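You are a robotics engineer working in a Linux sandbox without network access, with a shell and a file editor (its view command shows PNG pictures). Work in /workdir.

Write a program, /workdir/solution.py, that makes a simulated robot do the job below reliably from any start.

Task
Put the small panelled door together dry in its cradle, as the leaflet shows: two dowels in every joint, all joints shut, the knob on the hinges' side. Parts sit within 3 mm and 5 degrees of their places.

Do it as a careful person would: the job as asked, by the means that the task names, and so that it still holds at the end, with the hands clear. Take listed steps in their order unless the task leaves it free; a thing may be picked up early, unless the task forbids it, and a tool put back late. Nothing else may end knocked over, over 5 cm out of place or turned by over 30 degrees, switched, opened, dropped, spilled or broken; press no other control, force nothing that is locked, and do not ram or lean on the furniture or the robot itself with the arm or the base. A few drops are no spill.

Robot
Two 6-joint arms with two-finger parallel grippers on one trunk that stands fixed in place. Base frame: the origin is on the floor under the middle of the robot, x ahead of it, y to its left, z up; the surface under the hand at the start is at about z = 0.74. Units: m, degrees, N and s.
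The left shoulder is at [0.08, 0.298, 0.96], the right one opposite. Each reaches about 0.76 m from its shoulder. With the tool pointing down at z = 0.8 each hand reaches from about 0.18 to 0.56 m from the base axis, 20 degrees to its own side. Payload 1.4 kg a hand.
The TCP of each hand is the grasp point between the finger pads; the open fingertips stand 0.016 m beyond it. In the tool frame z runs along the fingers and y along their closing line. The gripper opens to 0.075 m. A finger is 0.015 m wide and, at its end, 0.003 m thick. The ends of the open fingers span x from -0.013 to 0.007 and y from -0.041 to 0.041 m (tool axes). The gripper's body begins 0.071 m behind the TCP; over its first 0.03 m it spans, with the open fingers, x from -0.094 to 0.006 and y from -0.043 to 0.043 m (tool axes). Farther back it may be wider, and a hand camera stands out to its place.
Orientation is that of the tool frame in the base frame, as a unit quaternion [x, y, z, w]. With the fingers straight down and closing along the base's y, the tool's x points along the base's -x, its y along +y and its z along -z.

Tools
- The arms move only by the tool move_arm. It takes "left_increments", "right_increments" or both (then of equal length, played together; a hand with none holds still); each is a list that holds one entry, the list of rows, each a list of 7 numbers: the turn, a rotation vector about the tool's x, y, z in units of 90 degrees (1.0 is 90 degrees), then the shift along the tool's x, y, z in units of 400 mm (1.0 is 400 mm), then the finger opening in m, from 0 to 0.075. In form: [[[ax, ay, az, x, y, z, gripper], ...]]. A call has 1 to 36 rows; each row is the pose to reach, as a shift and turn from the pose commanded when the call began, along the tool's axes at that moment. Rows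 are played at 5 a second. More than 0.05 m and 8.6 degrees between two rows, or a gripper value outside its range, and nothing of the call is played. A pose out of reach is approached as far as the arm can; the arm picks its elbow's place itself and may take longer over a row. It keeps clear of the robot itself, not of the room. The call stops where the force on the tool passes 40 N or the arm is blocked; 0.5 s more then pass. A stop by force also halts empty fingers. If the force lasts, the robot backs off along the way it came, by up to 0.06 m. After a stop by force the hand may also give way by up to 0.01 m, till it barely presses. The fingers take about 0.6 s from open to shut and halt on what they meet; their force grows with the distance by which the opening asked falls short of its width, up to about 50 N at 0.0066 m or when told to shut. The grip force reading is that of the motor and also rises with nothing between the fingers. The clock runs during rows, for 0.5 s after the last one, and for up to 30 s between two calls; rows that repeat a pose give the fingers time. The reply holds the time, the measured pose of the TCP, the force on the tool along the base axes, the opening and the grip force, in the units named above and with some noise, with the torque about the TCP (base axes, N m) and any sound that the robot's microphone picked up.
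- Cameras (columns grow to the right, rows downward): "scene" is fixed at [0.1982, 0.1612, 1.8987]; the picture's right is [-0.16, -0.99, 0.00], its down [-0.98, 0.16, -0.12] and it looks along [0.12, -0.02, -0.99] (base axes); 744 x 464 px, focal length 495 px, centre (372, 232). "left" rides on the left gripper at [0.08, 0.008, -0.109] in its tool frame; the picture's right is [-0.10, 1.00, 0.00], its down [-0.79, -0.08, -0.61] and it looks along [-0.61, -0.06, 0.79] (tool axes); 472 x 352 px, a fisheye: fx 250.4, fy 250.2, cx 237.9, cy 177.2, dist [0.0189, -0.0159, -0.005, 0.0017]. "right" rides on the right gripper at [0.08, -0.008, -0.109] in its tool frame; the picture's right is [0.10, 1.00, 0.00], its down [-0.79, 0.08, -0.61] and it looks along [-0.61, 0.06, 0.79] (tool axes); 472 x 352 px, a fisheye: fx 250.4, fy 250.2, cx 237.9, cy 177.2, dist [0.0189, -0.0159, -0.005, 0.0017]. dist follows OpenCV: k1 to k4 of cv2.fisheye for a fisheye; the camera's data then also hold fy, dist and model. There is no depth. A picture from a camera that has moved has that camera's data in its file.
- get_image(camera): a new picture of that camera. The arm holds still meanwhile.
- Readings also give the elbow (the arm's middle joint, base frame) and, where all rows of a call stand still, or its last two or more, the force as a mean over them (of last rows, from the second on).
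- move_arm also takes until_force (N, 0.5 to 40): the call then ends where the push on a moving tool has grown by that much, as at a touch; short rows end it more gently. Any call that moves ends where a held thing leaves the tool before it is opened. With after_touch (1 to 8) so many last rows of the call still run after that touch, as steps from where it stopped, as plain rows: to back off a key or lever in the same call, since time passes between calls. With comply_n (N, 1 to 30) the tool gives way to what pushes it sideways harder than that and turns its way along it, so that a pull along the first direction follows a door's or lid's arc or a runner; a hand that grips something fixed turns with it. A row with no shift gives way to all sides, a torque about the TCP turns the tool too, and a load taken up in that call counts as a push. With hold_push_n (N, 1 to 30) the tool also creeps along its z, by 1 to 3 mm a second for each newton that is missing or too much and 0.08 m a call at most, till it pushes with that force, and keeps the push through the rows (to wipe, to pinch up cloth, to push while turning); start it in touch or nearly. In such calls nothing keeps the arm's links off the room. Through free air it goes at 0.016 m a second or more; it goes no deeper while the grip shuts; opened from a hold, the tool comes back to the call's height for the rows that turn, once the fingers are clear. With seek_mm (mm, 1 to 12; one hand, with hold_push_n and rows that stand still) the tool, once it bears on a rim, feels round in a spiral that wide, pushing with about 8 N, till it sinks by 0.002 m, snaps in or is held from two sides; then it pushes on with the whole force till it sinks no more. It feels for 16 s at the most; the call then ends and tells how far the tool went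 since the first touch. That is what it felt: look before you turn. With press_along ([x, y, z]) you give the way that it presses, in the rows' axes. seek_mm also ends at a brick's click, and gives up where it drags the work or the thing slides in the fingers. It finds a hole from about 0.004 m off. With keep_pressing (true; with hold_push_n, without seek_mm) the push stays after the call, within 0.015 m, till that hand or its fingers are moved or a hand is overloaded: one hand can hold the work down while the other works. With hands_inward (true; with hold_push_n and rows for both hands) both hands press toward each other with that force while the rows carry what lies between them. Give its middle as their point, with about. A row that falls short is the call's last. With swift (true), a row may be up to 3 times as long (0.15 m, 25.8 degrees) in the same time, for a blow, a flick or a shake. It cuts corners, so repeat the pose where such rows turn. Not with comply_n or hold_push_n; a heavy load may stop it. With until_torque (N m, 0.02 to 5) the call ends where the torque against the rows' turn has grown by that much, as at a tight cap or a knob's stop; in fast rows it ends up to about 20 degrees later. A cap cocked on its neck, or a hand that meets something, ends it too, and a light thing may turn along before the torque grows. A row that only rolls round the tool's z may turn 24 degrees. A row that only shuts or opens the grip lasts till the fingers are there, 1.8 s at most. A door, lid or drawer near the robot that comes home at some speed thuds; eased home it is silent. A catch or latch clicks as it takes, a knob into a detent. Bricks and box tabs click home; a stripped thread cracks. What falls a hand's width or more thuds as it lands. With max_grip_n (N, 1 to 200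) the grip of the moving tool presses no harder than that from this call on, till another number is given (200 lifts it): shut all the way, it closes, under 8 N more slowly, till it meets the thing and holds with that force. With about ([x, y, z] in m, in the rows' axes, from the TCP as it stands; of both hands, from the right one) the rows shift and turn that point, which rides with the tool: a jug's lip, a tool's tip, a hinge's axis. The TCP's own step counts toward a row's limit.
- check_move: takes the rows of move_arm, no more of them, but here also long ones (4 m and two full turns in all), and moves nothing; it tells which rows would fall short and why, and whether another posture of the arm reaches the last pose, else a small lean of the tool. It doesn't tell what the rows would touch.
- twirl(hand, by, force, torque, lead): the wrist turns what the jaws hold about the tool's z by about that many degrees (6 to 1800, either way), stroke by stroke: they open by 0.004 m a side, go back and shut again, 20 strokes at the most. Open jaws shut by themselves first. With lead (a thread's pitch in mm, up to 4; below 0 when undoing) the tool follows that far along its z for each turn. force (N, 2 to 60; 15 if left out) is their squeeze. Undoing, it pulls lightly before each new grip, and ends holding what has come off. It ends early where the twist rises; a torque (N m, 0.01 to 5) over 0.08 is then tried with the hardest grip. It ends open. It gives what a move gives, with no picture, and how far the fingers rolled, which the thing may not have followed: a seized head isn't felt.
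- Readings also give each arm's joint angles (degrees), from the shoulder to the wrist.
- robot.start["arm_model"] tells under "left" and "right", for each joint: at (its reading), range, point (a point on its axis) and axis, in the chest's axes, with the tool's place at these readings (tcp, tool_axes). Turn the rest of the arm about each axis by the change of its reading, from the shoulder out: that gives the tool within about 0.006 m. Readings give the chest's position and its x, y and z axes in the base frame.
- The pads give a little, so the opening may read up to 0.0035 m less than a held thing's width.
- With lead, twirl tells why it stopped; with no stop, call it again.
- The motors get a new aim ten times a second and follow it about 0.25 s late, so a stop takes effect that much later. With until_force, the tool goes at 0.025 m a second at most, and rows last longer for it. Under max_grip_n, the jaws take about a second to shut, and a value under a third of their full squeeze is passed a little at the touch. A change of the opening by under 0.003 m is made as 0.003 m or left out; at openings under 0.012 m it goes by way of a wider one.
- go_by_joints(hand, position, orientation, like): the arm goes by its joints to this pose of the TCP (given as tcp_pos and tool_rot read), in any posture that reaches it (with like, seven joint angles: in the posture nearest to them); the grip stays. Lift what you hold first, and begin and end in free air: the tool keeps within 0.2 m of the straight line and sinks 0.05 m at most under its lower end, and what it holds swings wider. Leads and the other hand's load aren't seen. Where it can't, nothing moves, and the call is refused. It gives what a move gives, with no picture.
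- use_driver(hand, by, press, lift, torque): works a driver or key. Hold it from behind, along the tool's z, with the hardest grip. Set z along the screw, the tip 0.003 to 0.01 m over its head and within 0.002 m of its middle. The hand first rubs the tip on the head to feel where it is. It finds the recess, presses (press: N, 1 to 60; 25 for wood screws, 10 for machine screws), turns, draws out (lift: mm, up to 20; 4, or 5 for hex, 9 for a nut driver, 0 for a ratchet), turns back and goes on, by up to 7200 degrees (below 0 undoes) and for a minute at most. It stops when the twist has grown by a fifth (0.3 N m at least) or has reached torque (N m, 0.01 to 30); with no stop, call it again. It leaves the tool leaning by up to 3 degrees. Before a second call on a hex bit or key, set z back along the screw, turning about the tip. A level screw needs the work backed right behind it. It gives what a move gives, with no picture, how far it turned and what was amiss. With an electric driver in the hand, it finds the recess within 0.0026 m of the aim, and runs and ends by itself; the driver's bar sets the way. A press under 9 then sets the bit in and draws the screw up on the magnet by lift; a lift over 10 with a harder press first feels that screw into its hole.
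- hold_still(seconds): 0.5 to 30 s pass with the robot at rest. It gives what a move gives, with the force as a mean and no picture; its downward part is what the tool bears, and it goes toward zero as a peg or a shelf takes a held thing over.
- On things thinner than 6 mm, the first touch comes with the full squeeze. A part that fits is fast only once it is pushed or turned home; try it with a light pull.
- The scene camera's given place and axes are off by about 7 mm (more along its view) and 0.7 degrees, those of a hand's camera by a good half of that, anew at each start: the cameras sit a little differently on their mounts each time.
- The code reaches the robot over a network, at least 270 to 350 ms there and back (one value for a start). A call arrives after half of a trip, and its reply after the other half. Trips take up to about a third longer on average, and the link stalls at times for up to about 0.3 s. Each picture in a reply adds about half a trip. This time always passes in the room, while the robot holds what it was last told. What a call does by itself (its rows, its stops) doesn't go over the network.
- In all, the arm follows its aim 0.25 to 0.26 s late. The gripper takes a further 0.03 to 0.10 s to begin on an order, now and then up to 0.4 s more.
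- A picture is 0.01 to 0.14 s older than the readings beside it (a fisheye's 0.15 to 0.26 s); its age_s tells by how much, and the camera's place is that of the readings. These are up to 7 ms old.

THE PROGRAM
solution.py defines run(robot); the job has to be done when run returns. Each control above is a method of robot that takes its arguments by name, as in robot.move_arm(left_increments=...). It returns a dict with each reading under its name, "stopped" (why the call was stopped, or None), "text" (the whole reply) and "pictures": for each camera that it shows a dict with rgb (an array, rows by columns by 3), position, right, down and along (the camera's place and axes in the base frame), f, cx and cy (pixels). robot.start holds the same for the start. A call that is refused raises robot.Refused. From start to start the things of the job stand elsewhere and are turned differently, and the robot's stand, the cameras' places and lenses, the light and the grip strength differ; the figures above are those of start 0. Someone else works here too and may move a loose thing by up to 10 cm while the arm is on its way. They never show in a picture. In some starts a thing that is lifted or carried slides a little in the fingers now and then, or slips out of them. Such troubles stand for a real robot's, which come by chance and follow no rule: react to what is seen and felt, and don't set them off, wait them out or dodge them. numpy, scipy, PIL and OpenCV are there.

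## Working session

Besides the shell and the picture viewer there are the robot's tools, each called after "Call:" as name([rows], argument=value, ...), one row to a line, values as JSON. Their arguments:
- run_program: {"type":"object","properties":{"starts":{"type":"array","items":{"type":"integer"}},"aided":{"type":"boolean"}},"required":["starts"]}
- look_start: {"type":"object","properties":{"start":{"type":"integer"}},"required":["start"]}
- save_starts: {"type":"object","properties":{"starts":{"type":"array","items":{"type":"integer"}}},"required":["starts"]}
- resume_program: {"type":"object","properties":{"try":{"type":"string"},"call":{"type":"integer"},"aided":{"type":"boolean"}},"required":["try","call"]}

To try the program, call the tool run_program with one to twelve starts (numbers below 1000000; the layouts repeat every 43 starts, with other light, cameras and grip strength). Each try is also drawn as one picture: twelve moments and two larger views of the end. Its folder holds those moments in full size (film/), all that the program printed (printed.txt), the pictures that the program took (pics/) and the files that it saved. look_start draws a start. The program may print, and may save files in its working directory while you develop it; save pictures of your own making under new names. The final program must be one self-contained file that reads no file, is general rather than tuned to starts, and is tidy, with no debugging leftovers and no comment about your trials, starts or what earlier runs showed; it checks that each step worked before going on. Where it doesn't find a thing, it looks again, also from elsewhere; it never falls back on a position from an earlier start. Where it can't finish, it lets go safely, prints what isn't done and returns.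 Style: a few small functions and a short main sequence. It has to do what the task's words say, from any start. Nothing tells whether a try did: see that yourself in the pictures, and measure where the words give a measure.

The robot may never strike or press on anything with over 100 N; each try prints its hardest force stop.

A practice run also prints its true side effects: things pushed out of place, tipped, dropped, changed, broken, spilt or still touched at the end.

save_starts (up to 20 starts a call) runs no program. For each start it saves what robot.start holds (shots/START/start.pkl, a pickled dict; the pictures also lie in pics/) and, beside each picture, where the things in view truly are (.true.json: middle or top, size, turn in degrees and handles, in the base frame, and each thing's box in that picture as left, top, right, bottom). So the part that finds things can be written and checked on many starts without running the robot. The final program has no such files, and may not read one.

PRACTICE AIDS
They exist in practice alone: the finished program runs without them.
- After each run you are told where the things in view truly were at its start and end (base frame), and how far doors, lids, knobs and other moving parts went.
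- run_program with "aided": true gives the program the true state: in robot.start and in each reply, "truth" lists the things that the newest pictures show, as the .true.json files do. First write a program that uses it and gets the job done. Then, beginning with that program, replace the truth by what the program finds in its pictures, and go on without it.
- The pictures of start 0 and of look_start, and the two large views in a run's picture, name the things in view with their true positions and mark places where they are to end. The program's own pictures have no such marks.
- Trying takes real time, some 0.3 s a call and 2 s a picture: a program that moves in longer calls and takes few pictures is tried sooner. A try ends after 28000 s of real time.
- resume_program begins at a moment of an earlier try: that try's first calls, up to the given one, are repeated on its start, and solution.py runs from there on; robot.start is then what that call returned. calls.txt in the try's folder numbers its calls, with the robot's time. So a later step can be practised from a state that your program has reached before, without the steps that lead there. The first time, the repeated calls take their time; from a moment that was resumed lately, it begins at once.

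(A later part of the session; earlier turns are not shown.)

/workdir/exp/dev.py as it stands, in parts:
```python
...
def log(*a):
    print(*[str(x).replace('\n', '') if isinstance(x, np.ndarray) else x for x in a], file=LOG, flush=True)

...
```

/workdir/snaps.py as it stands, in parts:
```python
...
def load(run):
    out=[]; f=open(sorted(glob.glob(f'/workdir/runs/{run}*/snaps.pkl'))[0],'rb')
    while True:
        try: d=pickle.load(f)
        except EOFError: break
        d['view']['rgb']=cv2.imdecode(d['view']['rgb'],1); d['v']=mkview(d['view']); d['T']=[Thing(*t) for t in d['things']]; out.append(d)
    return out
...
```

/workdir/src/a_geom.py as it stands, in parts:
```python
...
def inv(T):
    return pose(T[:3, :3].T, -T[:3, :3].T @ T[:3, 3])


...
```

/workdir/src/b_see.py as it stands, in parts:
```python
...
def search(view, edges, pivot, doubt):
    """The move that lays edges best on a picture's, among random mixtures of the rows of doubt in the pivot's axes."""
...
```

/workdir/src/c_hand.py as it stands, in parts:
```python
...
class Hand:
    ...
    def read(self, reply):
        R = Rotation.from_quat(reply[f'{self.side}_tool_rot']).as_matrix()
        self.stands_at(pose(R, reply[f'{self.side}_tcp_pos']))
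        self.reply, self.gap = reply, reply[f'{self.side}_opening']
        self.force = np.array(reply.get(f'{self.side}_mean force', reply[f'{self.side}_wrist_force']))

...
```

```bash
cd /workdir && sed -n 1020,1074p runs/041_start15/log.txt | grep -v '!!' | cut -c1-170; echo; sed -n 1205,1302p runs/041_start15/log.txt | grep -v -e '!!' -e route | cut -c1-170
```

```text
    route 0 [ 0.  11.6] [0. 0. 0. 0. 0. 0. 0. 0. 0. 0. 0. 0. 0. 0. 0. 0. 0. 0. 0. 0. 0. 0. 0. 0. 0. 0. 0. 0. 0. 0. 0.] least 29
  truth new 859 dowel [445. 108. 894.] 58.0 0
  hover [-4.  -0.4 -0.7 -0.  -0.  -0.1] 0.94 48
      steer 40.09924344363869 [ 0.2 -0.5 -1.8] [-0.   0.5 -0.3  0.3 -0.2 -0.2]
      steer 34.09924344363869 [-1.2 -0.5 -1.3] [-0.1  0.  -0.1  0.5 -0.1  0. ]
      steer 25.399495629092463 [-0.4  0.3 -0.5] [ 0.1  0.1  0.2 -0.3 -0.1 -0. ]
      steer 16.69974781454623 [-0.2  0.6  0.2] [ 0.2 -0.1  0.1 -0.1 -0.2 -0. ]
      steer 8.0 [-0.7  0.3 -0.9] [-0.   0.2  0.1 -0.1  0.1  0.1]
      steer 4 [-0.7  0.4 -0.4] [ 0.2 -0.   0.1  0.1 -0.3 -0.1]
      steer 1.5 [-0.8  0.6 -0.1] [ 0.1 -0.1  0.1  0.2 -0.2 -0. ]
      steer 0 [-0.7  0.4 -0.4] [ 0.  -0.1  0.   0.3  0.   0. ]
  shut 8.5 [ 0.7  0.2 -0.2  0.  -0.2  0.1]
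  load [-0.5 -0.1 -1.3 -0.   0.3 -0. ] 0.88 32
    route 0 [71.6  0. ] [ 0.  0.  0.  0.  0.  0.  0.  0.  0.  0.  0.  0.  0. 10. 10. 10. 10. 10. 50. 50. 50. 40. 20. 20. 10.] least 30
    route 0.06 [71.6  0. ] [ 0.  0.  0.  0.  0.  0.  0.  0.  0.  0.  0.  0.  0. 50. 60. 60. 60. 60. 60. 50. 50. 40. 20.  0.  0.] least 28
    route 0.12 [71.6  0. ] [ 0.  0.  0.  0.  0.  0.  0.  0.  0.  0.  0.  0.  0. 50. 60. 60. 60. 60. 50. 50. 50. 20.  0.  0.  0.] least 28
    route 0.18 [71.6  0. ] [ 0.  0.  0.  0.  0. 10. 10. 10. 10. 10.  0.  0.  0.  0.  0.  0.  0.  0.  0.  0.  0.  0.  0.  0.  0.] least 30
  load [ 0.  -0.  -0.1 -0.   0.2 -0. ] 0.88 34
    route 0 [0. 0.] [ 0.  0.  0. 10. 30. 30. 30. 30. 30. 30.] least 30
  locate [ 1.5  0.3 -0.5  0.2 -0.2 -0.1] 0.67 313
  load [ 0. -0.  0. -0.  0. -0.] 0.91 34
  seat [-0.1 -0.1  0. ] 0.63 171
      steer 19 [ 0.1 -0.3 -6.9] [ 0.   0.8 -0.3  0.2 -0.1  0. ]
      steer 14 [-0.2 -0.9 -5.7] [ 0.   0.6 -0.2  0.3 -0.1  0. ]
      steer 10 [-0.1 -0.3 -4.8] [ 0.1  0.7 -0.5  0.4 -0.2  0. ]
      steer 7 [ 0.1 -0.3 -2.8] [-0.   0.2  0.1 -0.1 -0.1 -0.1]
  locate [ 1.5  1.5 -0.6  0.2 -0.3  0.1] 0.7 315
  load [-0.   0.2 -0.   0.   0.   0. ] 0.91 34
  seat [-0.  0.  0.] 0.66 147
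      steer 5 [-1.  -0.3 -2. ] [ 0.  -0.1  0.6 -0.3  0.2  0.1]
      steer 3.5 [-0.9 -0.4 -0.6] [-0.  -0.1  0.2  0.1  0.2  0.1]
      steer 2 [-0.4  1.1  1.2] [ 0.1 -0.1  0.1 -0.3 -0.  -0.2]
      steer 0.5 [-1.4  0.9 -0.6] [ 0.2 -0.1  0.4 -0.3 -0.1  0.1]
      steer -1.5 [ 1.1 -0.8  2.1] [-0.2 -0.2 -0.   0.1  0.2 -0. ]
      steer -4 [1.1 0.8 5.3] [-0.1 -0.1 -0.8  0.4  0.2  0.1]
  press 7 0 [ 1.7  1.3 22.2] [ 0.6 -0.7  0. ] [0.7 1.  6.9]
  press 13 12 [ 5.7  4.7 24.1] [ 1.5 -1.  -1. ] [-0.6 -0.4 -1.1]
  press 16 12 [ 3.2  1.9 21. ] [ 0.9 -1.5 -0.6] [-1.8 -3.6 -0.8]
  press 19 12 [ -92.2 -124.6 -141.5] [-29.3  21.6  -0.9] [ 0.  -0.8 -0.4]
  trouble in a move: the dowel has strayed from its place
    route 0 [89.3 40.3] [ 50.4  60.7  81.  111.3 141.5 141.7 141.9 142.1 142.1 142.1 122.2  92.3  12.4   2.4   2.4   2.4   2.4   2.4   2.3   2.2   2.1   2.    1.8   1.6  
    route 0.06 [89.3 40.3] [ 40.4  50.7  61.   71.3  91.5 111.7 121.9 122.1 122.2 122.2 122.2  92.3  32.4   2.4   2.4   2.4   2.4   2.4   2.3   2.2   2.1   2.    1.8   1.
    route 0.12 [89.3 40.3] [30.4 30.7 31.  31.  31.5 41.7 41.7 41.7 32.2 32.2 32.2  2.4  2.4  2.4  2.4  2.4  2.4  2.4  2.3  2.2  2.1  2.   1.8  1.6  1.4  1.2  0.9  0.6  0
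    route 0.18 [89.3 40.3] [20.4 20.7 20.7 20.7 11.5 11.7 11.9 12.1 12.2 12.3 12.4 12.4 22.4 22.4 32.4 32.4 32.4 32.2 32.2 32.2 32.1 22.  21.8 21.6 21.4 21.2  0.9  0.6  0
      steer 22 [-10.8 -15.1  22.2] [-1.7 -8.  -0.6  9.7 -0.7  3.5]
      steer 14 [ -9.4 -10.4  10.5] [-1.6 -4.5  0.5  4.6 -0.   2.3]
      steer 8 [-6.7 -4.1  4.7] [-0.8 -2.4  0.8  2.1  0.2  1.4]
      steer 4 [-4.6 -2.4  1.6] [-0.6 -1.   0.8  0.3  0.4  0.8]
      steer 1 [-5.5 -0.6 -0.5] [-0.4 -0.7  0.7  0.5  0.2  0.2]
      steer -2 [-2.   0.6 -0.3] [ 0.  -0.2  0.3  0.  -0.   0. ]
      steer -4 [-2.   0.5 -1. ] [-0.  -0.1  0.1  0.5  0.   0.1]
  set down [-1.6  0.6 -4.9  0.1  0.4  0.1]
TROUBLE the dowel has strayed from its place @ 903

      steer 15.18247478277845 [-2.3  0.8 -2.3] [ 0.1  0.2 -0.1  0.7 -0.4 -0.3]
      steer 8.0 [-0.3 -0.2 -0.5] [-0.1  0.1 -0.1  0.1  0.2  0.1]
      steer 4 [-0.7 -0.  -0.2] [-0.2 -0.1 -0.2  0.6  0.4  0.2]
      steer 1.5 [ 1.6 -1.   0.3] [-0.1  0.2 -0.1 -0.5  0.2  0.1]
      steer 0 [ 1.8 -0.3  0.8] [-0.   0.1 -0.1 -0.4  0.2  0.1]
      steer -0.5 [0.  0.1 0.6] [-0.1 -0.   0.4 -0.9  0.3  0.1]
  shut 8.5 [-0.5 -0.2 -0.3  0.1 -0.2  0.1]
  load [ 0.2 -0.1  0.  -0.   0.2  0. ] 0.69 16
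  load [-0.1  0.   0.2 -0.1  0.5 -0. ] 0.82 17
  SLID [ 0.1  0.   1.4 -0.1  0.6 -0. ] 0.88
  locate [ 0.9  0.8 -1.7 -0.2  0.2 -0. ] 0.74 902
  load [ 0.1  0.   0.  -0.  -0.   0. ] 0.74 18
  seat [-0.2 -0.1 -0. ] 0.65 130
      steer 19 [-0.5  0.1 -1.5] [ 0.1 -1.5  3.4 -2.1 -0.3  0.3]
      steer 14 [-1.6  0.2 -1. ] [ 0.2  0.9 -1.7  1.2 -0.1 -0.6]
      steer 10 [-0.5  0.2  1. ] [ 0.1  2.6 -5.5  3.3 -0.1 -0.4]
      steer 7 [-0.5 -1.  -7. ] [ 0.   1.2 -1.   0.7 -0.  -0.1]
  locate [ 0.1  0.8 -1.8 -0.3  0.2 -0. ] 0.74 915
  load [-0. -0.  0.  0.  0.  0.] 0.67 18
  seat [-0.2 -0.2 -0. ] 0.67 150
      steer 5 [-0.8 -0.1 -0.2] [ 0.1 -1.5  3.  -1.8 -0.   0.3]
      steer 3.5 [ 0.1 -0.2  1.7] [-0.  -1.7  3.2 -2.1 -0.   0.4]
      steer 2 [0.9 0.9 2.5] [-0.1  1.5 -3.5  2.   0.1 -0.2]
      steer 0.5 [ 0.3 -0.5 -2.7] [-0.1  0.4 -0.2  0.1  0.1 -0. ]
      steer -1.5 [ 0.  -0.2 -0.8] [ 0.   0.6 -1.   0.7 -0.1 -0.2]
      steer -4 [-0.  -0.1  1.5] [ 0.  -0.  -0.3  0.3 -0.  -0.1]
  press 7 0 [-1.2  0.3 17.1] [0.1 0.6 0.1] [-2.1 -4.5  6.3]
  press 13 12 [-0.7 -1.7 11.4] [-0.5  0.2 -0.1] [-0.6 -2.9 11.8]
  press 16 12 [-0.6 -0.4  4.8] [-0.1  0.2 -0.3] [ 2.4  4.1 15.5]
  press 19 12 [ 2.7 -1.1  4.1] [-0.4 -1.7 -0.5] [ 0.5 -3.  -0.1]
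  press 22 12 [-3.8 -0.  -1.9] [0.2 0.3 0.3] [-0.8 -3.6 -1. ]
  press 25 12 [-6.   0.  -0.9] [0.2 0.3 0.4] [-1.9 -7.3 -1. ]
  press 8 0 [-6.5  2.  -0.8] [0.3 1.5 0.6] [ 0.9  1.9 10.5]
  press 0 0 [-3.8  0.9 -2.6] [-0.   1.4  0.2] [0.4 1.2 1.7]
== checkpoint 1026 t=2010 rss 285 cpu 194
MOVE @1026 right dowel [ -62.  -464.5   20.5] yaw 7 pitch 53 -> [  0. 114. 155.] yaw 60 pitch 53 cost 9.6
  truth new 1030 dowel [445. 130. 894.] 179.0 1
  hover [-3.6 -1.  -0.1  0.1  0.  -0.1] 0.96 48
      steer 37.51757007617642 [-6.7 -2.8 -3. ] [-0.1 -1.4 -1.5  6.6 -1.   1.7]
      steer 31.51757007617642 [-3.9 -2.  -1.5] [-0.2 -1.  -0.8  3.8 -0.3  1.2]
      steer 19.75878503808821 [-4.5 -0.6 -1.3] [-0.2 -0.9 -0.1  2.5  0.1  1.1]
      steer 8.0 [-2.8 -0.4  0.1] [-0.2 -0.6  0.4  0.6  0.1  0.1]
      steer 4 [-2.5 -0.4  1.3] [-0.3 -1.1  0.2  1.4  0.2  0.2]
      steer 1.5 [-1.4 -0.5  1.1] [-0.2 -0.6  0.2  0.4  0.2  0.2]
      steer 0 [-1.6  0.8 -0.6] [ 0.1 -0.   0.3 -0.1 -0.1 -0. ]
  shut 8.5 [-1.6 -0.1 -0.5  0.   0.1 -0.1]
  load [-0.7  0.1 -1.3  0.2  0.3  0. ] 0.88 32
  load [ 0.  -0.2 -0.2 -0.   0.1 -0. ] 0.94 32
  locate [ 0.7  0.5 -0.3  0.2 -0.4  0.1] 0.67 349
  load [ 0.   0.   0.1  0.  -0.   0. ] 0.74 34
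  seat [0.2 0.4 0. ] 0.65 133
      steer 19 [ -7.7  -0.2 -18.4] [-0.1  2.2 -1.6  2.   1.6 -1.3]
      steer 14 [ -4.   -0.3 -14.1] [-0.2  2.  -1.9  1.8  1.3 -0.8]
      steer 10 [-0.9 -1.2 -8.7] [-0.2  1.  -0.6  0.6  0.7 -0.4]
      steer 7 [-1.1 -1.2 -5.8] [-0.2  0.9 -1.1  1.2  0.6 -0.1]
  locate [ 1.4 -0.  -0.1  0.2 -0.4 -0.1] 0.63 345
  load [ 0.  -0.1  0.1 -0.  -0.  -0. ] 0.86 31
  seat [0.1 0.4 0. ] 0.63 152
      steer 5 [-0.2 -1.2 -2.3] [-0.1  0.5 -0.8  0.9  0.2  0. ]
      steer 3.5 [ 0.2 -1.2 -0.5] [-0.1 -0.3  0.6 -0.2  0.  -0.1]
      steer 2 [ 0.3 -1.7 -0.1] [-0.1 -0.4  0.7 -0.3  0.  -0.1]
      steer 0.5 [-0.3 -0.7  1.4] [-0.  -0.1 -0.2  0.4  0.  -0. ]
      steer -1.5 [0.7 0.2 4.4] [-0.  -0.1 -0.6  0.5  0.  -0. ]
      steer -4 [1.  1.4 3.3] [ 0.1 -0.4  0.5 -0.9 -0.2 -0. ]
  press 7 0 [ 3.   7.8 25. ] [ 2.  -0.5  0.7] [-1.3 -2.9  7.9]
  press 13 12 [ 6.   5.6 27.1] [ 1.8 -1.7 -0.4] [ 0.4  2.1 -0.8]
  press 16 12 [ -79.7 -109.  -122.8] [-26.   19.1  -1.1] [-1.5 -2.4  0. ]
  trouble in a move: the dowel has strayed from its place
      steer 22 [-12.7 -19.   19.3] [-2.4 -9.8 -1.7 14.5 -0.9  4.7]
      steer 14 [-11.  -11.    9.8] [-1.9 -6.2  0.2  7.9  0.1  2.8]
      steer 8 [-8.9 -4.1  4.7] [-1.2 -3.4  0.9  3.6  0.7  1.5]
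      steer 4 [-5.8 -2.5  2.6] [-0.8 -1.7  1.1  0.8  0.5  1. ]
      steer 1 [-5.9  0.7 -0.5] [-0.3 -0.6  1.   0.1  0.4  0.6]
      steer -2 [-4.8  0.2 -1.3] [-0.4 -0.2  0.7 -0.1  0.5  0.6]
      steer -4 [-2.3  0.7 -0.2] [-0.2 -0.   0.5 -0.4  0.4 -0. ]
  set down [-2.3  0.2 -4.2  0.3 -0.   0. ]
TROUBLE the dowel has strayed from its place @ 1071
```

```bash
cd /workdir && ls runs/041_start15 | head -30; sed -n '886,892p;1019,1030p' runs/041_start15/calls.txt | cut -c1-420
```

```text
calls.txt
film
film.png
log.txt
pics
printed.txt
snaps.pkl
solution.py
state_1026.pkl
state_117.pkl
state_159.pkl
state_200.pkl
state_240.pkl
state_282.pkl
state_322.pkl
state_406.pkl
state_518.pkl
state_566.pkl
state_622.pkl
state_671.pkl
state_716.pkl
state_72.pkl
state_775.pkl
state_815.pkl
state_854.pkl
state_980.pkl
886 1688.9 s move_arm
887 1690.1 s move_arm
888 1692.2 s move_arm
889 1697.1 s move_arm
890 1702.8 s move_arm
891 1708.3 s move_arm
892 1710.1 s move_arm
1019 1983.4 s move_arm
1020 1987.5 s move_arm
1021 1992.1 s move_arm
1022 1998.2 s move_arm
1023 2004.4 s move_arm
1024 2006.5 s move_arm
1025 2008.5 s move_arm
1026 2009.9 s move_arm
1027 2012.5 s move_arm
1028 2019.2 s move_arm
1029 2020.4 s move_arm
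1030 2020.7 s get_image
```

```bash
cd /workdir && cat > tab.py <<'E'
import sys,re,glob
run=sys.argv[1]; kind=sys.argv[2] if len(sys.argv)>2 else ''
for d in sorted(glob.glob(f'runs/{run}*'),key=lambda s:int(s.split('start')[1])):
    txt=open(d+'/log.txt').read(); print('##',d.split('_')[1])
    for blk in re.split(r'\n(?=(?:AGAIN )?MOVE)',txt)[1:]:
        L=blk.split('\n'); h=L[0]
        if kind not in h: continue
        end=[i for i,l in enumerate(L) if l.startswith(('== check','TROUBLE'))]; L=L[:end[0]+1] if end else L
        m=re.search(r'@(\d+) (\w)\w+ ([a-z ]+) \[(.*?)\] yaw (\S+) pitch (\S+) -> (table )?\[(.*?)\] yaw (\S+) pitch (\S+) cost (\S+)',h)
        pr=[re.search(r'press (\d+) \d+ \[(.*?)\]',l) for l in L if l.startswith('  press')]
        pr=' '.join('%s:%.0f'%(p[1],float(p[2].split()[2])) for p in pr)
        seats=sum(l.startswith('  seat') for l in L)//2; st=sum('!!' in l for l in L)
        g=[round(float(x)) for x in m[8].split()]
        bad=seats>1 or 'TROUBLE' in L[-1] or st
        if bad or '-a' in sys.argv: print(' ',m[1],m[2].upper(),m[3][:8],'T' if m[7] else '',g[1:],'y%s p%s'%(m[9],m[10]),'n%d s%d'%(seats,st),pr[:95],L[-1][8:50] if 'TROUBLE' in L[-1] else '')
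        else: print('  .p%s%s'%(m[10],'T' if m[7] else 'U' if g[2]>150 else ''),end='')
    print()
E
python tab.py 041 dowel
```

```text
## start5
  .p20  .p20  .p20  .p20  234 R dowel  [-136, 45] y45 p32 n2 s5 7:21 13:22 16:22 19:22 0:19 7:17 13:9 16:3 19:0 22:-0 8:1 0:0 
  .p20  575 R dowel  [-136, 155] y30 p32 n3 s2 7:22 13:22 16:23 19:21 0:20 7:22 13:22 16:23 19:22 0:20 7:16 13:3 16:3 19:2 22:2 25:0 28:0 8:2  
  .p20U  .p20U  .p32U  776 R dowel  [-11, 155] y45 p44 n1 s4 7:17 13:10 16:1 19:-1 22:-1 8:1 0:-1 
  816 L dowel  [114, 155] y45 p44 n2 s0 7:22 13:22 16:22 19:22 0:22 7:16 13:6 16:1 19:1 8:0 0:-0 
  .p20U
## start9
  78 L dowel  [136, 45] y-0 p32 n1 s2 7:20 13:12 16:7 19:-0 22:-1 8:0 0:-1 
  118 L dowel  [-114, 45] y-30 p44 n1 s7 7:19 13:11 16:7 19:3 22:3 25:3 28:1 28:1 8:4 0:2 
  158 R dowel  [-136, 45] y45 p32 n1 s3 7:16 13:8 16:-1 19:-2 22:-3 8:-3 0:-3 
  197 L dowel  [114, 45] y-0 p20 n0 s0  the fingers missed the dowel @ 223
  .p20  .p20  .p20  .p20  .p20
## start11
  75 L dowel  [-11, 45] y-30 p32 n1 s2 7:21 13:15 16:12 19:6 22:-0 25:-1 8:1 0:-1 
  .p20  .p20  195 R dowel  [-114, 45] y-0 p20 n1 s1 7:14 16:-1 19:-5 22:-6 25:-10 28:-5 8:-4 0:-3 
  .p20  274 R dowel  [11, 45] y-0 p32 n1 s6 7:13 16:3 19:6 22:6 25:4 28:2 28:-0 28:1 8:5 0:5 
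  326 L dowel  [11, 45] y-75 p20 n0 s0  the fingers missed the dowel @ 343
  .p20  .p20U  .p20U  1052 R dowel  [11, 155] y60 p32 n1 s2 7:16 13:10 16:3 19:-2 22:-3 25:-4 8:-3 0:-4 
  1092 R dowel  [-11, 155] y75 p32 n0 s1  the right arm was stopped: stopped in row 

## start12
  .p20  .p20  .p20  .p8  .p20  .p20  .p20U  .p32U  .p20U  .p20U  862 R dowel  [-11, 155] y75 p32 n1 s1 7:17 13:3 16:2 19:2 22:0 25:0 8:0 0:-0 
  901 R dowel  [114, 155] y60 p53 n1 s6 7:18 13:11 16:6 19:2 22:-3 25:-2 8:4 0:2 

## start14
  78 R dowel  [-136, 45] y30 p20 n0 s1  the right arm was stopped: stopped in row 
  .p20  .p20  243 L dowel  [11, 45] y-15 p44 n1 s5 7:19 13:14 16:9 19:1 22:-0 25:-0 8:-1 0:-1 
  283 R dowel  [-11, 45] y45 p44 n1 s7 7:18 13:12 16:9 19:4 22:-2 25:-3 28:-4 28:-4 8:-3 0:-4 
  .p20  .p20  .p20  432 L dowel  [136, 45] y-75 p20 n0 s1 16:-2 19:-4 22:-7 25:1 8:0 0:0 
  458 L dowel  [136, 45] y-75 p20 n0 s1 16:-4 19:-7 22:-8 25:-11 28:-4 8:-4 0:-4 
  .p20U  .p20U  .p20U  1066 R dowel  [11, 155] y60 p32 n3 s2 7:21 13:22 16:21 19:21 0:23 7:22 13:22 16:22 19:22 0:22 7:18 13:12 16:7 19:0 22:-3 25:-4 8:-3 0 
  1150 R dowel  [-11, 155] y75 p32 n1 s1 7:19 13:18 16:19 19:16 16:19 19:17 22:21 the dowel has strayed from its place @ 118

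## start15
  .p20  .p20  .p20  .p20  .p20  .p20  .p20  .p20U  716 R dowel  [-114, 155] y75 p20 n2 s0 7:21 13:22 16:22 19:23 0:20 7:16 13:2 16:2 19:1 8:-0 0:-1 
  .p32U  .p32U  854 R dowel  [114, 155] y60 p53 n1 s2 7:22 13:24 16:21 19:-142 the dowel has strayed from its place @ 903
  987 R dowel  [11, 155] y165 p-46 n1 s3 7:17 13:11 16:5 19:4 22:-2 25:-1 8:-1 0:-3 
  1026 R dowel  [114, 155] y60 p53 n1 s2 7:25 13:27 16:-123 the dowel has strayed from its place @ 107

## start20
  .p20  .p-5  .p20  .p8  243 R dowel  [11, 45] y75 p20 n1 s2 7:20 13:13 16:8 19:1 22:-0 25:-2 28:-3 28:-3 8:-2 0:-3 
  .p20  .p20U  .p20U  647 R dowel  [-114, 155] y75 p20 n2 s0 7:22 13:22 16:22 19:21 0:23 7:15 13:2 16:0 19:-0 8:-1 0:-2 
  .p20U  .p20U  .p20U
## start24
  .p20  114 R dowel  [-136, 45] y30 p20 n2 s0 7:21 13:22 16:22 19:23 0:20 7:16 13:6 16:2 19:1 8:-0 0:-1 
  .p20  .p20  251 R dowel  [-114, 45] y-0 p20 n3 s0 7:21 13:22 16:22 19:23 0:20 7:21 13:22 16:22 19:23 0:20 7:16 13:8 16:2 19:2 22:1 8:0 0:-0 
  341 R dowel  [11, 45] y75 p20 n1 s2 7:16 13:12 16:6 19:2 22:0 25:-1 28:-4 28:-4 8:-3 0:-4 
  .p20U  691 R dowel  [-114, 155] y75 p20 n3 s0 7:22 13:23 16:23 19:23 0:22 7:22 13:23 16:23 19:24 0:24 7:16 13:4 16:1 19:1 8:-1 0:-1 
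  772 R dowel  [11, 155] y60 p32 n3 s2 7:22 13:23 16:23 19:23 0:20 7:22 13:22 16:23 19:22 0:20 7:14 13:2 16:2 19:0 22:-1 25:-1 8:0 0:- 
  855 R dowel  [-11, 155] y75 p32 n3 s1 7:22 13:22 16:23 19:22 0:20 7:22 13:22 16:22 19:21 0:20 7:15 13:9 16:2 19:1 22:-2 25:-6 28:-3 8 
  939 R dowel  [114, 155] y60 p44 n1 s1 7:22 13:24 the dowel has strayed from its place @ 982
  1065 R dowel  [114, 155] y60 p44 n1 s5 7:18 13:6 16:2 19:-2 22:-3 25:-3 8:-2 0:-3 
  1105 R dowel  [136, 155] y15 p53 n1 s1 7:21 13:26 the dowel has strayed from its place @ 115
  .p53U
## start26
  75 L dowel  [136, 45] y-15 p32 n1 s2 7:19 13:14 16:11 19:4 22:2 25:2 8:2 0:2 
  115 R dowel  [-136, 45] y30 p44 n1 s4 7:20 13:11 16:5 19:-1 22:-2 8:0 0:-2 
  .p20  .p20  .p20  292 R dowel  [-114, 45] y15 p44 n1 s8 7:17 13:7 16:3 19:3 22:3 25:3 28:3 28:2 28:3 8:6 0:3 
  345 L dowel  [-114, 45] y-60 p32 n0 s7 16:5 19:4 22:4 25:4 28:4 28:4 28:4 8:5 0:4 
  379 L dowel  [-114, 45] y-60 p32 n0 s7 16:3 19:3 22:3 25:3 28:3 28:3 28:3 8:5 0:2 
  408 L dowel  [-114, 45] y-60 p32 n0 s6 16:3 19:4 22:3 25:3 28:3 28:3 28:3 8:4 0:3 
  437 L dowel  [-114, 45] y-60 p32 n0 s0  the fingers missed the dowel @ 446
  527 L dowel  [-114, 45] y-60 p32 n0 s5 16:5 19:4 22:3 25:3 28:3 28:3 28:2 8:4 0:3 
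  561 L dowel  [-114, 45] y-60 p32 n0 s1  the left arm was stopped: stopped in row 8
  657 L dowel  [-114, 45] y-60 p32 n0 s6 16:5 19:3 22:2 25:2 28:2 28:3 28:3 8:3 0:2 
  .p32
## start29
  .p20  .p-20  157 R dowel  [-11, 45] y30 p32 n1 s3 7:18 13:13 16:8 19:-1 22:-2 25:-3 8:-2 0:-3 
  .p-5  .p20  274 R dowel  [11, 45] y75 p20 n2 s1 7:21 13:21 16:21 19:20 0:19 7:15 13:7 16:-0 19:-2 22:-3 25:-8 28:-3 8:-3 0:-3 
  .p20U  669 R dowel  [-136, 155] y30 p20 n2 s0 7:20 13:21 16:20 19:19 0:19 7:19 13:11 16:3 19:-0 22:-3 25:-6 28:-6 8:-2 0:-3 
  730 R dowel  [-11, 155] y60 p20 n2 s1 7:21 13:21 16:21 19:20 0:20 7:15 13:9 16:0 19:-2 22:-4 25:-7 28:-3 8:-2 0:-3 
  795 R dowel  [11, 155] y75 p20 n1 s1 7:13 16:1 19:-1 22:-3 25:-7 28:-3 8:-2 0:-3 
  .p20U  870 R dowel  [114, 155] y45 p32 n1 s1 7:17 13:6 16:2 19:1 22:1 8:2 0:1 

## start34
  .p20  116 L dowel  [114, 45] y-15 p20 n2 s0 7:22 13:23 16:23 19:23 0:21 7:19 13:14 16:7 19:2 22:2 25:-0 28:-2 28:-2 8:1 0:0 
  .p20  .p20  .p20  .p20  998 R dowel  [-136, 155] y30 p20 n1 s0 7:24 13:9 16:-0 19:-5 the dowel has strayed from its place @ 103
  .p20U  1160 R dowel  [-114, 155] y75 p20 n3 s0 7:23 13:24 16:24 19:24 0:22 7:23 13:24 16:23 19:23 0:22 7:21 13:13 16:9 19:2 22:2 8:0 0:-0 
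  .p20U
## start36
  78 L dowel  [136, 45] y-0 p32 n1 s2 7:20 13:15 16:12 19:7 22:1 25:1 8:2 0:0 
  117 R dowel  [-136, 45] y30 p32 n1 s2 7:16 13:6 16:-1 19:-2 8:-2 0:-2 
  .p20  193 R dowel  [-114, 45] y-0 p32 n1 s6 7:17 13:8 16:3 19:3 22:3 25:2 28:3 28:3 28:2 8:3 0:2 
  .p20  .p20  318 L dowel  [-114, 45] y-60 p32 n0 s6 16:5 19:5 22:5 25:5 28:5 28:4 28:4 8:6 0:4 
  .p32
```

```bash
cd /workdir && cat snaps.py lib.py | head -70; python - <<'E'
import pickle
f=open('runs/041_start24/snaps.pkl','rb')
while True:
    s=pickle.load(f)
    if s['tag']=='goal': print(s['truth'][:3]); print([t[0] for t in s['things']]); break
E
```

```text
from lib import *
def load(run):
    out=[]; f=open(sorted(glob.glob(f'/workdir/runs/{run}*/snaps.pkl'))[0],'rb')
    while True:
        try: d=pickle.load(f)
        except EOFError: break
        d['view']['rgb']=cv2.imdecode(d['view']['rgb'],1); d['v']=mkview(d['view']); d['T']=[Thing(*t) for t in d['things']]; out.append(d)
    return out
def draw(d,s=2,marks=True):
    v=d['v']; im=cv2.resize(v.rgb,None,fx=s,fy=s,interpolation=cv2.INTER_CUBIC)
    for t in d['T'] if marks else []:
        for u in v.project(v.open_edges(t,d['T'])[:,:3]): cv2.circle(im,tuple((((u+.5)*s-.5)*16).astype(int)),10,(0,255,0),-1,shift=4)
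    return im
if __name__=='__main__':
    S=load(sys.argv[1])
    if len(sys.argv)==2: print([(i,d['tag'],d['call']) for i,d in enumerate(S)])
    else: save('m',[draw(S[abs(int(k))],2,k[0]!='-')[:480,270:670] for k in sys.argv[2:]],3)
import glob,pickle,json,sys,time
for f in sorted(glob.glob('/workdir/src/[a-w]_*.py')): exec(compile(open(f).read(),f,'exec'))
np.set_printoptions(precision=2,suppress=True,linewidth=180)
def save(name,ims,cols=2,s=1.0):
    ims=[cv2.resize(i,None,fx=s,fy=s,interpolation=cv2.INTER_CUBIC if s>=1 else cv2.INTER_AREA) for i in ims]
    H=max(i.shape[0] for i in ims); W=max(i.shape[1] for i in ims)
    ims=[cv2.copyMakeBorder(i,0,H-i.shape[0],0,W-i.shape[1],0) for i in ims]
    while len(ims)%cols: ims.append(ims[0]*0)
    cv2.imwrite('/workdir/v/'+name+'.png',np.vstack([np.hstack(ims[i:i+cols]) for i in range(0,len(ims),cols)])[...,::-1])
def mkview(d):
    v=View.__new__(View); v.__dict__=dict(d); v.gripper=d['gripper'] and Thing('gripper',*d['gripper']); return v
def overlay(v,things,s=2,col=(255,0,0),others=None):
    im=cv2.resize(v.rgb,None,fx=s,fy=s,interpolation=cv2.INTER_CUBIC)
    for t in things:
        e=v.open_edges(t,[o for o in (others or things) if o.kind!='gripper'])
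        for u in v.project(carry(t.T,e[:,:3])): cv2.circle(im,tuple((((u+.5)*s-.5)*16).astype(int)),10,col,-1,shift=4)
    return im
UNIT=np.array([MM]*3+[DEG]*3)
def log(*a): print(*a)
def cut(v,point,r=60,s=3,things=(),others=None):
    u=v.project(np.array([point]))[0]
    if not v.shows(u): return None
    M=np.array([[s,0,(r-u[0])*s],[0,s,(r-u[1])*s]],float)
    im=cv2.warpAffine(v.rgb,M,(2*r*s,2*r*s),flags=cv2.INTER_CUBIC)
    for t in things:
        for p in v.project(v.open_edges(t,[o for o in (others or things) if o.kind!='gripper'])[:,:3]): cv2.circle(im,tuple(((M@[*p,1])*16).astype(int)),10,(0,255,0),-1,shift=4)
    return im
def truth(st):
    return json.load(open(f'/workdir/shots/{st}/pics/000_scene.true.json'))['things']
def views_of(st):
    return [mkview(d) for d in pickle.load(open(f'/workdir/runs/019_start{st}/cal.pkl','rb'))['views']]
[{'name': 'knob stile', 'centre': [0.299, -0.092, 0.762], 'size': [0.3, 0.046, 0.045], 'yaw': -83.0, 'tilt': 0, 'foot_top_z': [0.74, 0.785]}, {'name': 'end rail', 'centre': [0.286, 0.124, 0.795], 'size': [0.05, 0.024, 0.11], 'yaw': 133.0, 'tilt': 0, 'foot_top_z': [0.74, 0.85]}, {'name': 'twin-grooved rail', 'centre': [0.618, 0.467, 0.795], 'size': [0.05, 0.024, 0.11], 'yaw': 19.0, 'tilt': 0, 'foot_top_z': [0.74, 0.85]}]
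['cradle', 'hinge stile', 'dowel']
```

```bash
cd /workdir && cat > t26.py <<'E'
# believed in-hand position at 'goal' snaps against the truth
import pickle,glob,sys,numpy as np
np.set_printoptions(precision=1,suppress=True,linewidth=200)
for st in map(int,sys.argv[2:]):
    f=open(f'runs/{sys.argv[1]}_start{st}/snaps.pkl','rb'); S=[]
    while True:
        try: s=pickle.load(f); s['view'].pop('rgb'); S.append(s)
        except EOFError: break
    hs=[t for s in S if s['truth'] for t in s['truth'] if t['name']=='hinge stile']
    c=np.mean([t['centre'] for t in hs],0); print('##',st,c*1000,len(hs)); c[2]=.74
    last=-99
    for s in S:
        if s['tag']!='goal' or s['things'][-1][0]!='dowel': continue
        first=s['call']-last>7; last=s['call']
        if first: continue
        T=s['things'][-1][1]; G=s['view']['gripper'][0]
        ds=[np.array(t['centre'])-c for t in s['truth'] if 'dowel' in t['name'] and 'holder' not in t['name']]
        if not ds: continue
        d=min(ds,key=lambda d:np.linalg.norm(d-T[:3,3])); e=(T[:3,3]-d)*1000
        if np.linalg.norm(e)>15: continue
        y=G[:3,1]*(1,1,0); y/=np.linalg.norm(y); x=np.cross(y,(0,0,1))
        print(s['call'],'%4.0f'%(np.arctan2(-G[0,1],G[1,1])*57.3),'p%.0f'%(np.arctan2(-G[2,0],-G[2,2])*57.3),np.array([e@x,e@y,e[2]]),end=' | ')
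    print()
E
python t26.py 041 24 15 5 29 34 14 20
```

```text
## 24 nan 0
numpy/_core/fromnumeric.py:3860: RuntimeWarning: Mean of empty slice.
  return _methods._mean(a, axis=axis, dtype=dtype,
numpy/_core/_methods.py:144: RuntimeWarning: invalid value encountered in scalar divide
  ret = ret.dtype.type(ret / rcount)
Traceback (most recent call last):
  File "/workdir/t26.py", line 10, in <module>
    c=np.mean([t['centre'] for t in hs],0); print('##',st,c*1000,len(hs)); c[2]=.74
                                                                           ~^^^
TypeError: 'numpy.float64' object does not support item assignment
```

```bash
cd /workdir && python - <<'E'
s=open('t26.py').read()
a=s.index("    hs=["); b=s.index("    last=-99")
s=s[:a]+"""    mid=[t['centre'] for s in S if s['truth'] for t in s['truth'] if t['name']=='twin-grooved rail' and abs(t['centre'][2]-.84)<.0015]
    c0=np.mean(mid,0); ds=np.array([t['centre'] for s in S if s['truth'] for t in s['truth'] if t['name']=='fluted dowel']); ds=np.unique(ds,axis=0)
    H=np.array([-136,-114,-11,11,114,136])/1e3
    e=[d[:2]-(0,H[abs(d[1]-c0[1]-H).argmin()]) for d in ds if min(abs(d[2]-.784),abs(d[2]-.894))<.0015]; e=np.array([x for x in e if np.linalg.norm(x-c0[:2])<.002])
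    c=np.r_[e.mean(0),.74]; print('##',st,c*1000,len(e))
"""+s[b:]
open('t26.py','w').write(s)
E
python t26.py 041 24 15 5 29 34 14 20
```

```text
## 24 [445.2  70.4 740. ] 24
99  -14 p21 [-0.   0.7  0.2] | 139   30 p21 [-1.   0.1  0.4] | 162   30 p20 [-0.9  0.3  1.1] | 237    0 p20 [-0.   0.6  1. ] | 281   -0 p20 [-0.   0.6  0.3] | 304   -0 p20 [-0.7  0.5  0.5] | 327   -0 p21 [0.  0.3 0.5] | 675   30 p20 [ 0.3 -0.1  0.5] | 715   75 p20 [-0.4  0.1  2. ] | 737   75 p20 [-0.8 -0.5  1.8] | 759   75 p20 [-0.4 -0.2  1.7] | 796   60 p32 [-1.7 -0.4  1.8] | 818   60 p32 [-2.  -0.6  1.5] | 840   60 p32 [-1.8 -0.4  1.7] | 879   75 p32 [-2.3 -0.1  1.8] | 901   75 p32 [-1.6 -0.1  1. ] | 923   75 p32 [-1.2 -0.3  1.4] | 963   60 p43 [-2.8 -0.4  0.5] | 1090   60 p44 [-1.8 -0.1  0.5] | 1133   15 p53 [-3.4 -0.1 -0. ] | 
## 15 [445.2 119.4 740. ] 18
100  -15 p21 [ 0.4 -0.3  0.3] | 142  -30 p21 [ 1.1 -0.3  0.8] | 183   30 p20 [-0.8 -1.1  1.8] | 264   75 p21 [-3.1 -0.3  0. ] | 307  -15 p21 [ 0.8 -0.8 -0.2] | 740   75 p20 [-0.6  0.3  1.5] | 762   75 p20 [0.1 0.  0.7] | 800  -15 p32 [-0.7  0.3  0.8] | 838  -60 p33 [-0.7 -0.3  0.5] | 881   60 p53 [-2.5  0.1 -0. ] | 1011  165 p-45 [-0.4  0.2  1.2] | 1050   60 p52 [-3.2  0.1  0.4] | 
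## 5 [494.5 170.7 740. ] 20
103    0 p20 [-0.9  1.5  1. ] | 142    0 p21 [-1.4  1.5  0.6] | 180  -15 p20 [-0.2  0.4  0.4] | 219  -30 p21 [-1.4  0.6  0.9] | 258   45 p33 [3.8 1.3 0.1] | 281   45 p35 [ 2.7  0.8 -0.1] | 320    0 p20 [-0.4  0.5  0.5] | 598   30 p32 [-0.6 -0.3  0.9] | 619   29 p32 [-0.9  0.   0.7] | 640   29 p31 [-1.3 -0.3  1.3] | 678    0 p20 [ 0.7  0.3 -0.3] | 758  -76 p34 [ 0.2  0.1 -0.3] | 802   45 p43 [-3.3 -0.6  1.9] | 
## 29 [444.7  19.5 740. ] 23
104   30 p20 [-1.1 -0.1  1.1] | 144   45 p-20 [ 0.4  0.2 -0.8] | 182   30 p34 [ 0.9 -0.6  0.1] | 221  -60 p-5 [ 1.1 -0.4 -0. ] | 260   -0 p20 [-1.1 -0.2  0.9] | 299   75 p20 [-1.1 -0.1  1.8] | 322   75 p20 [-1.7  0.2  0.9] | 652  -30 p20 [-0.7  0.8  0.5] | 693   30 p20 [-1.6 -0.1  1.1] | 714   30 p17 [-1.1 -0.1  1.3] | 755   60 p20 [-0.9 -0.2  1.3] | 779   60 p19 [-0.8 -0.6  1.3] | 819   75 p21 [-0.4  0.1  0.7] | 857   75 p21 [-0.1 -0.3  1.4] | 895   45 p31 [-2.6  0.5  3.5] | 
## 34 [394.6 120.3 740. ] 16
103  -30 p21 [0.1 0.  0.4] | 141  -14 p21 [-0.9  0.   0.3] | 164  -15 p21 [-0.7  0.9  0.2] | 206  -30 p20 [-0.9 -0.2  0.9] | 286   15 p21 [-0.9 -0.2  1. ] | 325  -15 p21 [ 0.2 -0.   0.3] | 1022   30 p20 [ 1.1 -0.2  4.7] | 1144    0 p21 [ 0.  -0.2  0.2] | 1185   74 p20 [-0.5 -0.1  2.6] | 1207   75 p20 [-1.  -0.8  3.2] | 1229   75 p20 [-0.3 -0.8  2.4] | 
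## 14 [494.6  69.8 740. ] 28
187   30 p18 [-1.5 -0.1  0.9] | 268  -15 p44 [-0.7 -0.3  0.7] | 308   45 p45 [-0.6  0.2  0.1] | 347  -15 p19 [-0.3 -0.3  0.4] | 382   -0 p19 [ 0.7 -0.6 -0.1] | 962   30 p21 [ 1.5 -0.3 -0.8] | 1005    0 p20 [-0.7  0.8  0.5] | 1051   75 p21 [-1.1 -0.1  1. ] | 1089   60 p32 [-2.1  0.3  1.2] | 1113   60 p32 [-1.7 -0.5  1.6] | 1135   60 p32 [-1.7 -0.7  1.9] | 1174   75 p32 [-2.2 -0.2  0.6] | 
## 20 [394.2 119.6 740. ] 22
143   45 p-5 [ 0.   0.3 -0. ] | 226   60 p8 [-0.7  0.2  1.1] | 267   75 p20 [-1.4  0.3  0.9] | 309    0 p20 [-1.4 -0.7  0.8] | 592   30 p20 [-0.7 -0.4  1.1] | 633    1 p20 [ 0.2 -0.3  0.1] | 671   75 p20 [-1.9  0.2  2.1] | 693   75 p17 [-0.8 -0.2  0.9] | 731  -60 p21 [-1.5  0.2  1.3] | 772  -75 p21 [-0.4  0.3  1.3] | 810  -75 p20 [-1.   0.9  2. ] | 
```

```bash
cd /workdir && cat > t27.py <<'E'
# along-ray error of the in-hand position at each stage
import pickle,glob,sys,numpy as np
from numpy.linalg import inv,norm
np.set_printoptions(precision=1,suppress=True,linewidth=200)
def snaps(run,st,keep=False):
    f=open(f'/workdir/runs/{run}_start{st}/snaps.pkl','rb'); S=[]
    while True:
        try: s=pickle.load(f); keep or s['view'].pop('rgb'); S.append(s)
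        except EOFError: return S
def centre(S):
    mid=[t['centre'] for s in S if s['truth'] for t in s['truth'] if t['name']=='twin-grooved rail' and abs(t['centre'][2]-.84)<.0015]
    c0=np.mean(mid,0); ds=np.array([t['centre'] for s in S if s['truth'] for t in s['truth'] if t['name']=='fluted dowel']); ds=np.unique(ds,axis=0)
    H=np.array([-136,-114,-11,11,114,136])/1e3
    e=[d[:2]-(0,H[abs(d[1]-c0[1]-H).argmin()]) for d in ds if min(abs(d[2]-.784),abs(d[2]-.894))<.0015]; e=np.array([x for x in e if norm(x-c0[:2])<.002])
    return np.r_[e.mean(0),.74]
def cases(S):
    c=centre(S)
    for i,s in enumerate(S):
        if s['tag']=='hover' and s['things'][0][0]=='dowel' and [x['tag'] for x in S[i+1:i+7]]==['load','load','load','goal','load','goal']:
            tr=[]
            for g in (S[i+4],S[i+6]):
                ds=[np.array(t['centre'])-c for t in g['truth'] if t['name']=='fluted dowel']; T=g['things'][-1][1]
                d=min(ds,key=lambda d:norm(d-T[:3,3]))
                if norm(d-T[:3,3])<.012: tr.append((inv(g['view']['T'])@np.r_[d,1])[:3])
            if tr: yield i,np.mean(tr,0)
if __name__=='__main__':
  R=[]
  for st in map(int,sys.argv[2:]):
    S=snaps(sys.argv[1],st); r=[]
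    for i,p in cases(S):
        ray=p/norm(p); row=[((inv(S[k]['view']['T'])@S[k]['things'][-1][1])[:3,3]-p)@ray*1000 for k in (i+1,i+2,i+3,i+5)]
        r.append(row)
    r=np.array(r); print(st,'first',r[:,0],'\n   last ',r[:,3]); R+=list(r)
  R=np.array(R); print(R.mean(0),R.std(0))
E
python t27.py 041 24 15 5 29 34 14 20 12 11
```

```text
24 first [-0.1 -0.7 -0.6 -0.3 -1.5 -2.3 -2.6 -3.  -3.1] 
   last  [-0.3 -1.  -0.8 -0.4 -1.4 -2.3 -2.8 -2.9 -2.4]
15 first [ 0.6 -1.5 -2.1  0.7 -1.4 -0.5 -0.6 -3.3  0.2 -3.5] 
   last  [ 0.3 -1.5 -2.6  0.5 -1.4 -0.8 -1.  -3.4 -1.3 -3.4]
5 first [-0.8 -1.2 -0.3 -1.6  4.2 -0.6 -1.1  1.3  2.1 -4. ] 
   last  [-1.1 -1.4 -0.8 -1.8  3.8 -0.9 -1.1  0.9 -0.1 -3.8]
29 first [-1.6  0.9  1.7 -0.3 -1.4 -1.8 -0.9 -2.1 -1.6  0.  -0.5 -2.7] 
   last  [-1.6  0.8  0.7  0.2 -1.5 -1.7 -1.1 -2.  -1.6 -0.3 -0.9 -3.8]
34 first [ 0.3 -0.7 -0.9 -1.3  0.3 -2.   0.2 -2.1] 
   last  [-0.2 -0.9 -1.  -1.5 -0.2 -2.4 -0.2 -2.2]
14 first [-0.6 -0.7  0.7  2.1 -0.9 -1.6 -2.5] 
   last  [-0.9 -0.6  0.5  1.5 -1.  -2.1 -2.6]
20 first [-0.6 -1.4 -0.3 -1.2 -1.2  0.3 -2.4 -1.4 -1.  -2.1] 
   last  [-0.5 -1.5 -1.2 -1.3 -1.1  0.2 -2.4 -1.8 -1.2 -2.1]
12 first [-1.3 -0.8  1.9 -1.2  0.6 -1.2 -1.   0.9 -1.5 -1.4] 
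   last  [-2.1 -1.   1.1 -1.3  0.3 -1.5 -1.5  0.6 -1.4 -1.8]
11 first [-0.1 -1.  -0.  -1.1  1.5 -0.4] 
   last  [-0.6 -1.1 -1.2 -1.1  1.6 -0.4]
[-0.8 -1.  -1.  -1. ] [1.4 1.3 1.3 1.3]
```

```bash
cd /workdir && cat > t28.py <<'E'
import sys,re,glob,numpy as np
np.set_printoptions(precision=1,suppress=True,linewidth=200)
for d in sorted(glob.glob(f'runs/{sys.argv[1]}*'),key=lambda s:int(s.split('start')[1])):
    L=open(d+'/log.txt').read().split('\n'); out=[]; stops=0; prev={}
    for i,l in enumerate(L):
        if '!!' in l: stops+=1
        if 'MOVE' in l: m=re.search(r'@(\d+) (\w)',l)
        if l.startswith('      steer') and any('hover' in x for x in L[i-2:i]) and 'steer' not in L[i-1]:
            e=np.array(re.findall(r'\[(.*?)\]',l)[1].split(),float); p=np.array(re.findall(r'\[(.*?)\]',l)[0].split(),float)
            rot=np.linalg.norm([e[1]+e[2]+e[3],e[4],e[5]])
            out.append('%s%s%s:%.0f/%.0f'%('[%ds]'%stops if stops else '',m[2].upper(),m[1],np.linalg.norm(p),rot)); stops=0
    print(d.split('start')[1],' '.join(out))
E
python t28.py 041
```

```text
5 L78:0/0 L118:1/0 L159:2/0 L195:1/1 R234:1/0 [5s]L295:4/0 L474:2/1 L521:1/0 R575:12/2 [2s]L656:9/1 L695:9/1 L735:8/1 R776:16/4 [4s]L816:6/1 L884:9/1 L909:7/1
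9 L78:2/0 [2s]L118:15/2 [7s]R158:9/1 [3s]L197:631/37 L315:2/0 L346:1/0 L385:2/0 L424:2/0 L474:1/0
11 L75:1/0 [2s]R114:10/1 L153:16/3 R195:9/1 [1s]L235:17/3 R274:19/3 [6s]L326:167/10 L425:3/0 L847:1/1 L895:1/1 R969:2/0 R1009:1/0 R1052:2/1 [2s]R1092:12/3
12 L78:1/0 L118:2/0 R156:5/0 R192:2/0 L232:2/0 L273:1/0 L449:0/0 L648:2/0 R705:1/0 R742:2/0 L778:3/0 R819:1/0 R862:2/0 [1s]R901:14/3 [6s]L960:3/1
14 R78:5/1 [1s]R164:8/1 R204:2/0 L243:3/0 [5s]R283:7/1 [7s]L325:24/5 L361:27/5 L406:21/4 L432:20/1 [1s]L458:17/2 [2s]R695:2/0 R742:3/0 L817:2/0 R937:2/0 L980:2/1 R1022:2/0 R1066:1/0 [2s]R1150:13/3
15 L72:1/0 L117:1/0 R159:3/1 L200:2/1 R240:2/0 L282:1/0 L332:3/0 L574:1/0 L622:0/0 R678:1/0 R716:3/1 L775:1/0 L815:1/0 R854:2/1 [2s]R987:2/1 [3s]R1026:8/4
20 L78:0/1 R119:1/1 L159:1/0 R201:1/0 R243:3/1 [2s]L284:3/0 L469:2/1 L515:3/0 R568:11/3 L608:3/1 R647:11/2 L706:3/0 L748:5/0 L787:5/0 L832:3/0 L859:3/0
24 L75:2/1 R114:1/0 R175:2/0 L213:3/0 R251:4/1 R341:1/0 [2s]L526:1/0 L574:3/1 R652:11/3 R691:11/3 R772:12/3 [2s]R855:11/3 [1s]R939:14/3 [1s]R1065:1/0 [5s]R1105:22/4 [1s]R1240:1/0
26 L75:3/0 [2s]R115:7/1 [4s]L155:10/1 L207:14/1 L249:14/1 R292:15/3 [8s]L345:11/1 [7s]L379:17/3 [7s]L408:16/3 [6s]L437:190/32 L527:3/0 [5s]L561:193/27 [1s]L657:3/1
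29 R78:1/0 L118:1/0 R157:2/0 [3s]L197:3/1 R235:10/3 R274:9/3 [1s]R459:10/2 L505:3/1 L552:3/1 L629:5/1 R669:10/2 R730:10/2 [1s]R795:12/2 [1s]R834:12/2 R870:8/3 [1s]R917:10/4
34 L78:1/0 L116:2/0 L181:2/1 L220:3/0 R261:2/1 L299:1/0 L487:2/1 L773:1/0 L922:3/0 R998:1/0 L1121:3/1 R1160:2/1 L1243:1/0
36 L78:4/0 [2s]R117:7/1 [2s]L154:14/3 R193:16/2 [6s]L235:15/3 L272:15/3 L318:18/2
```

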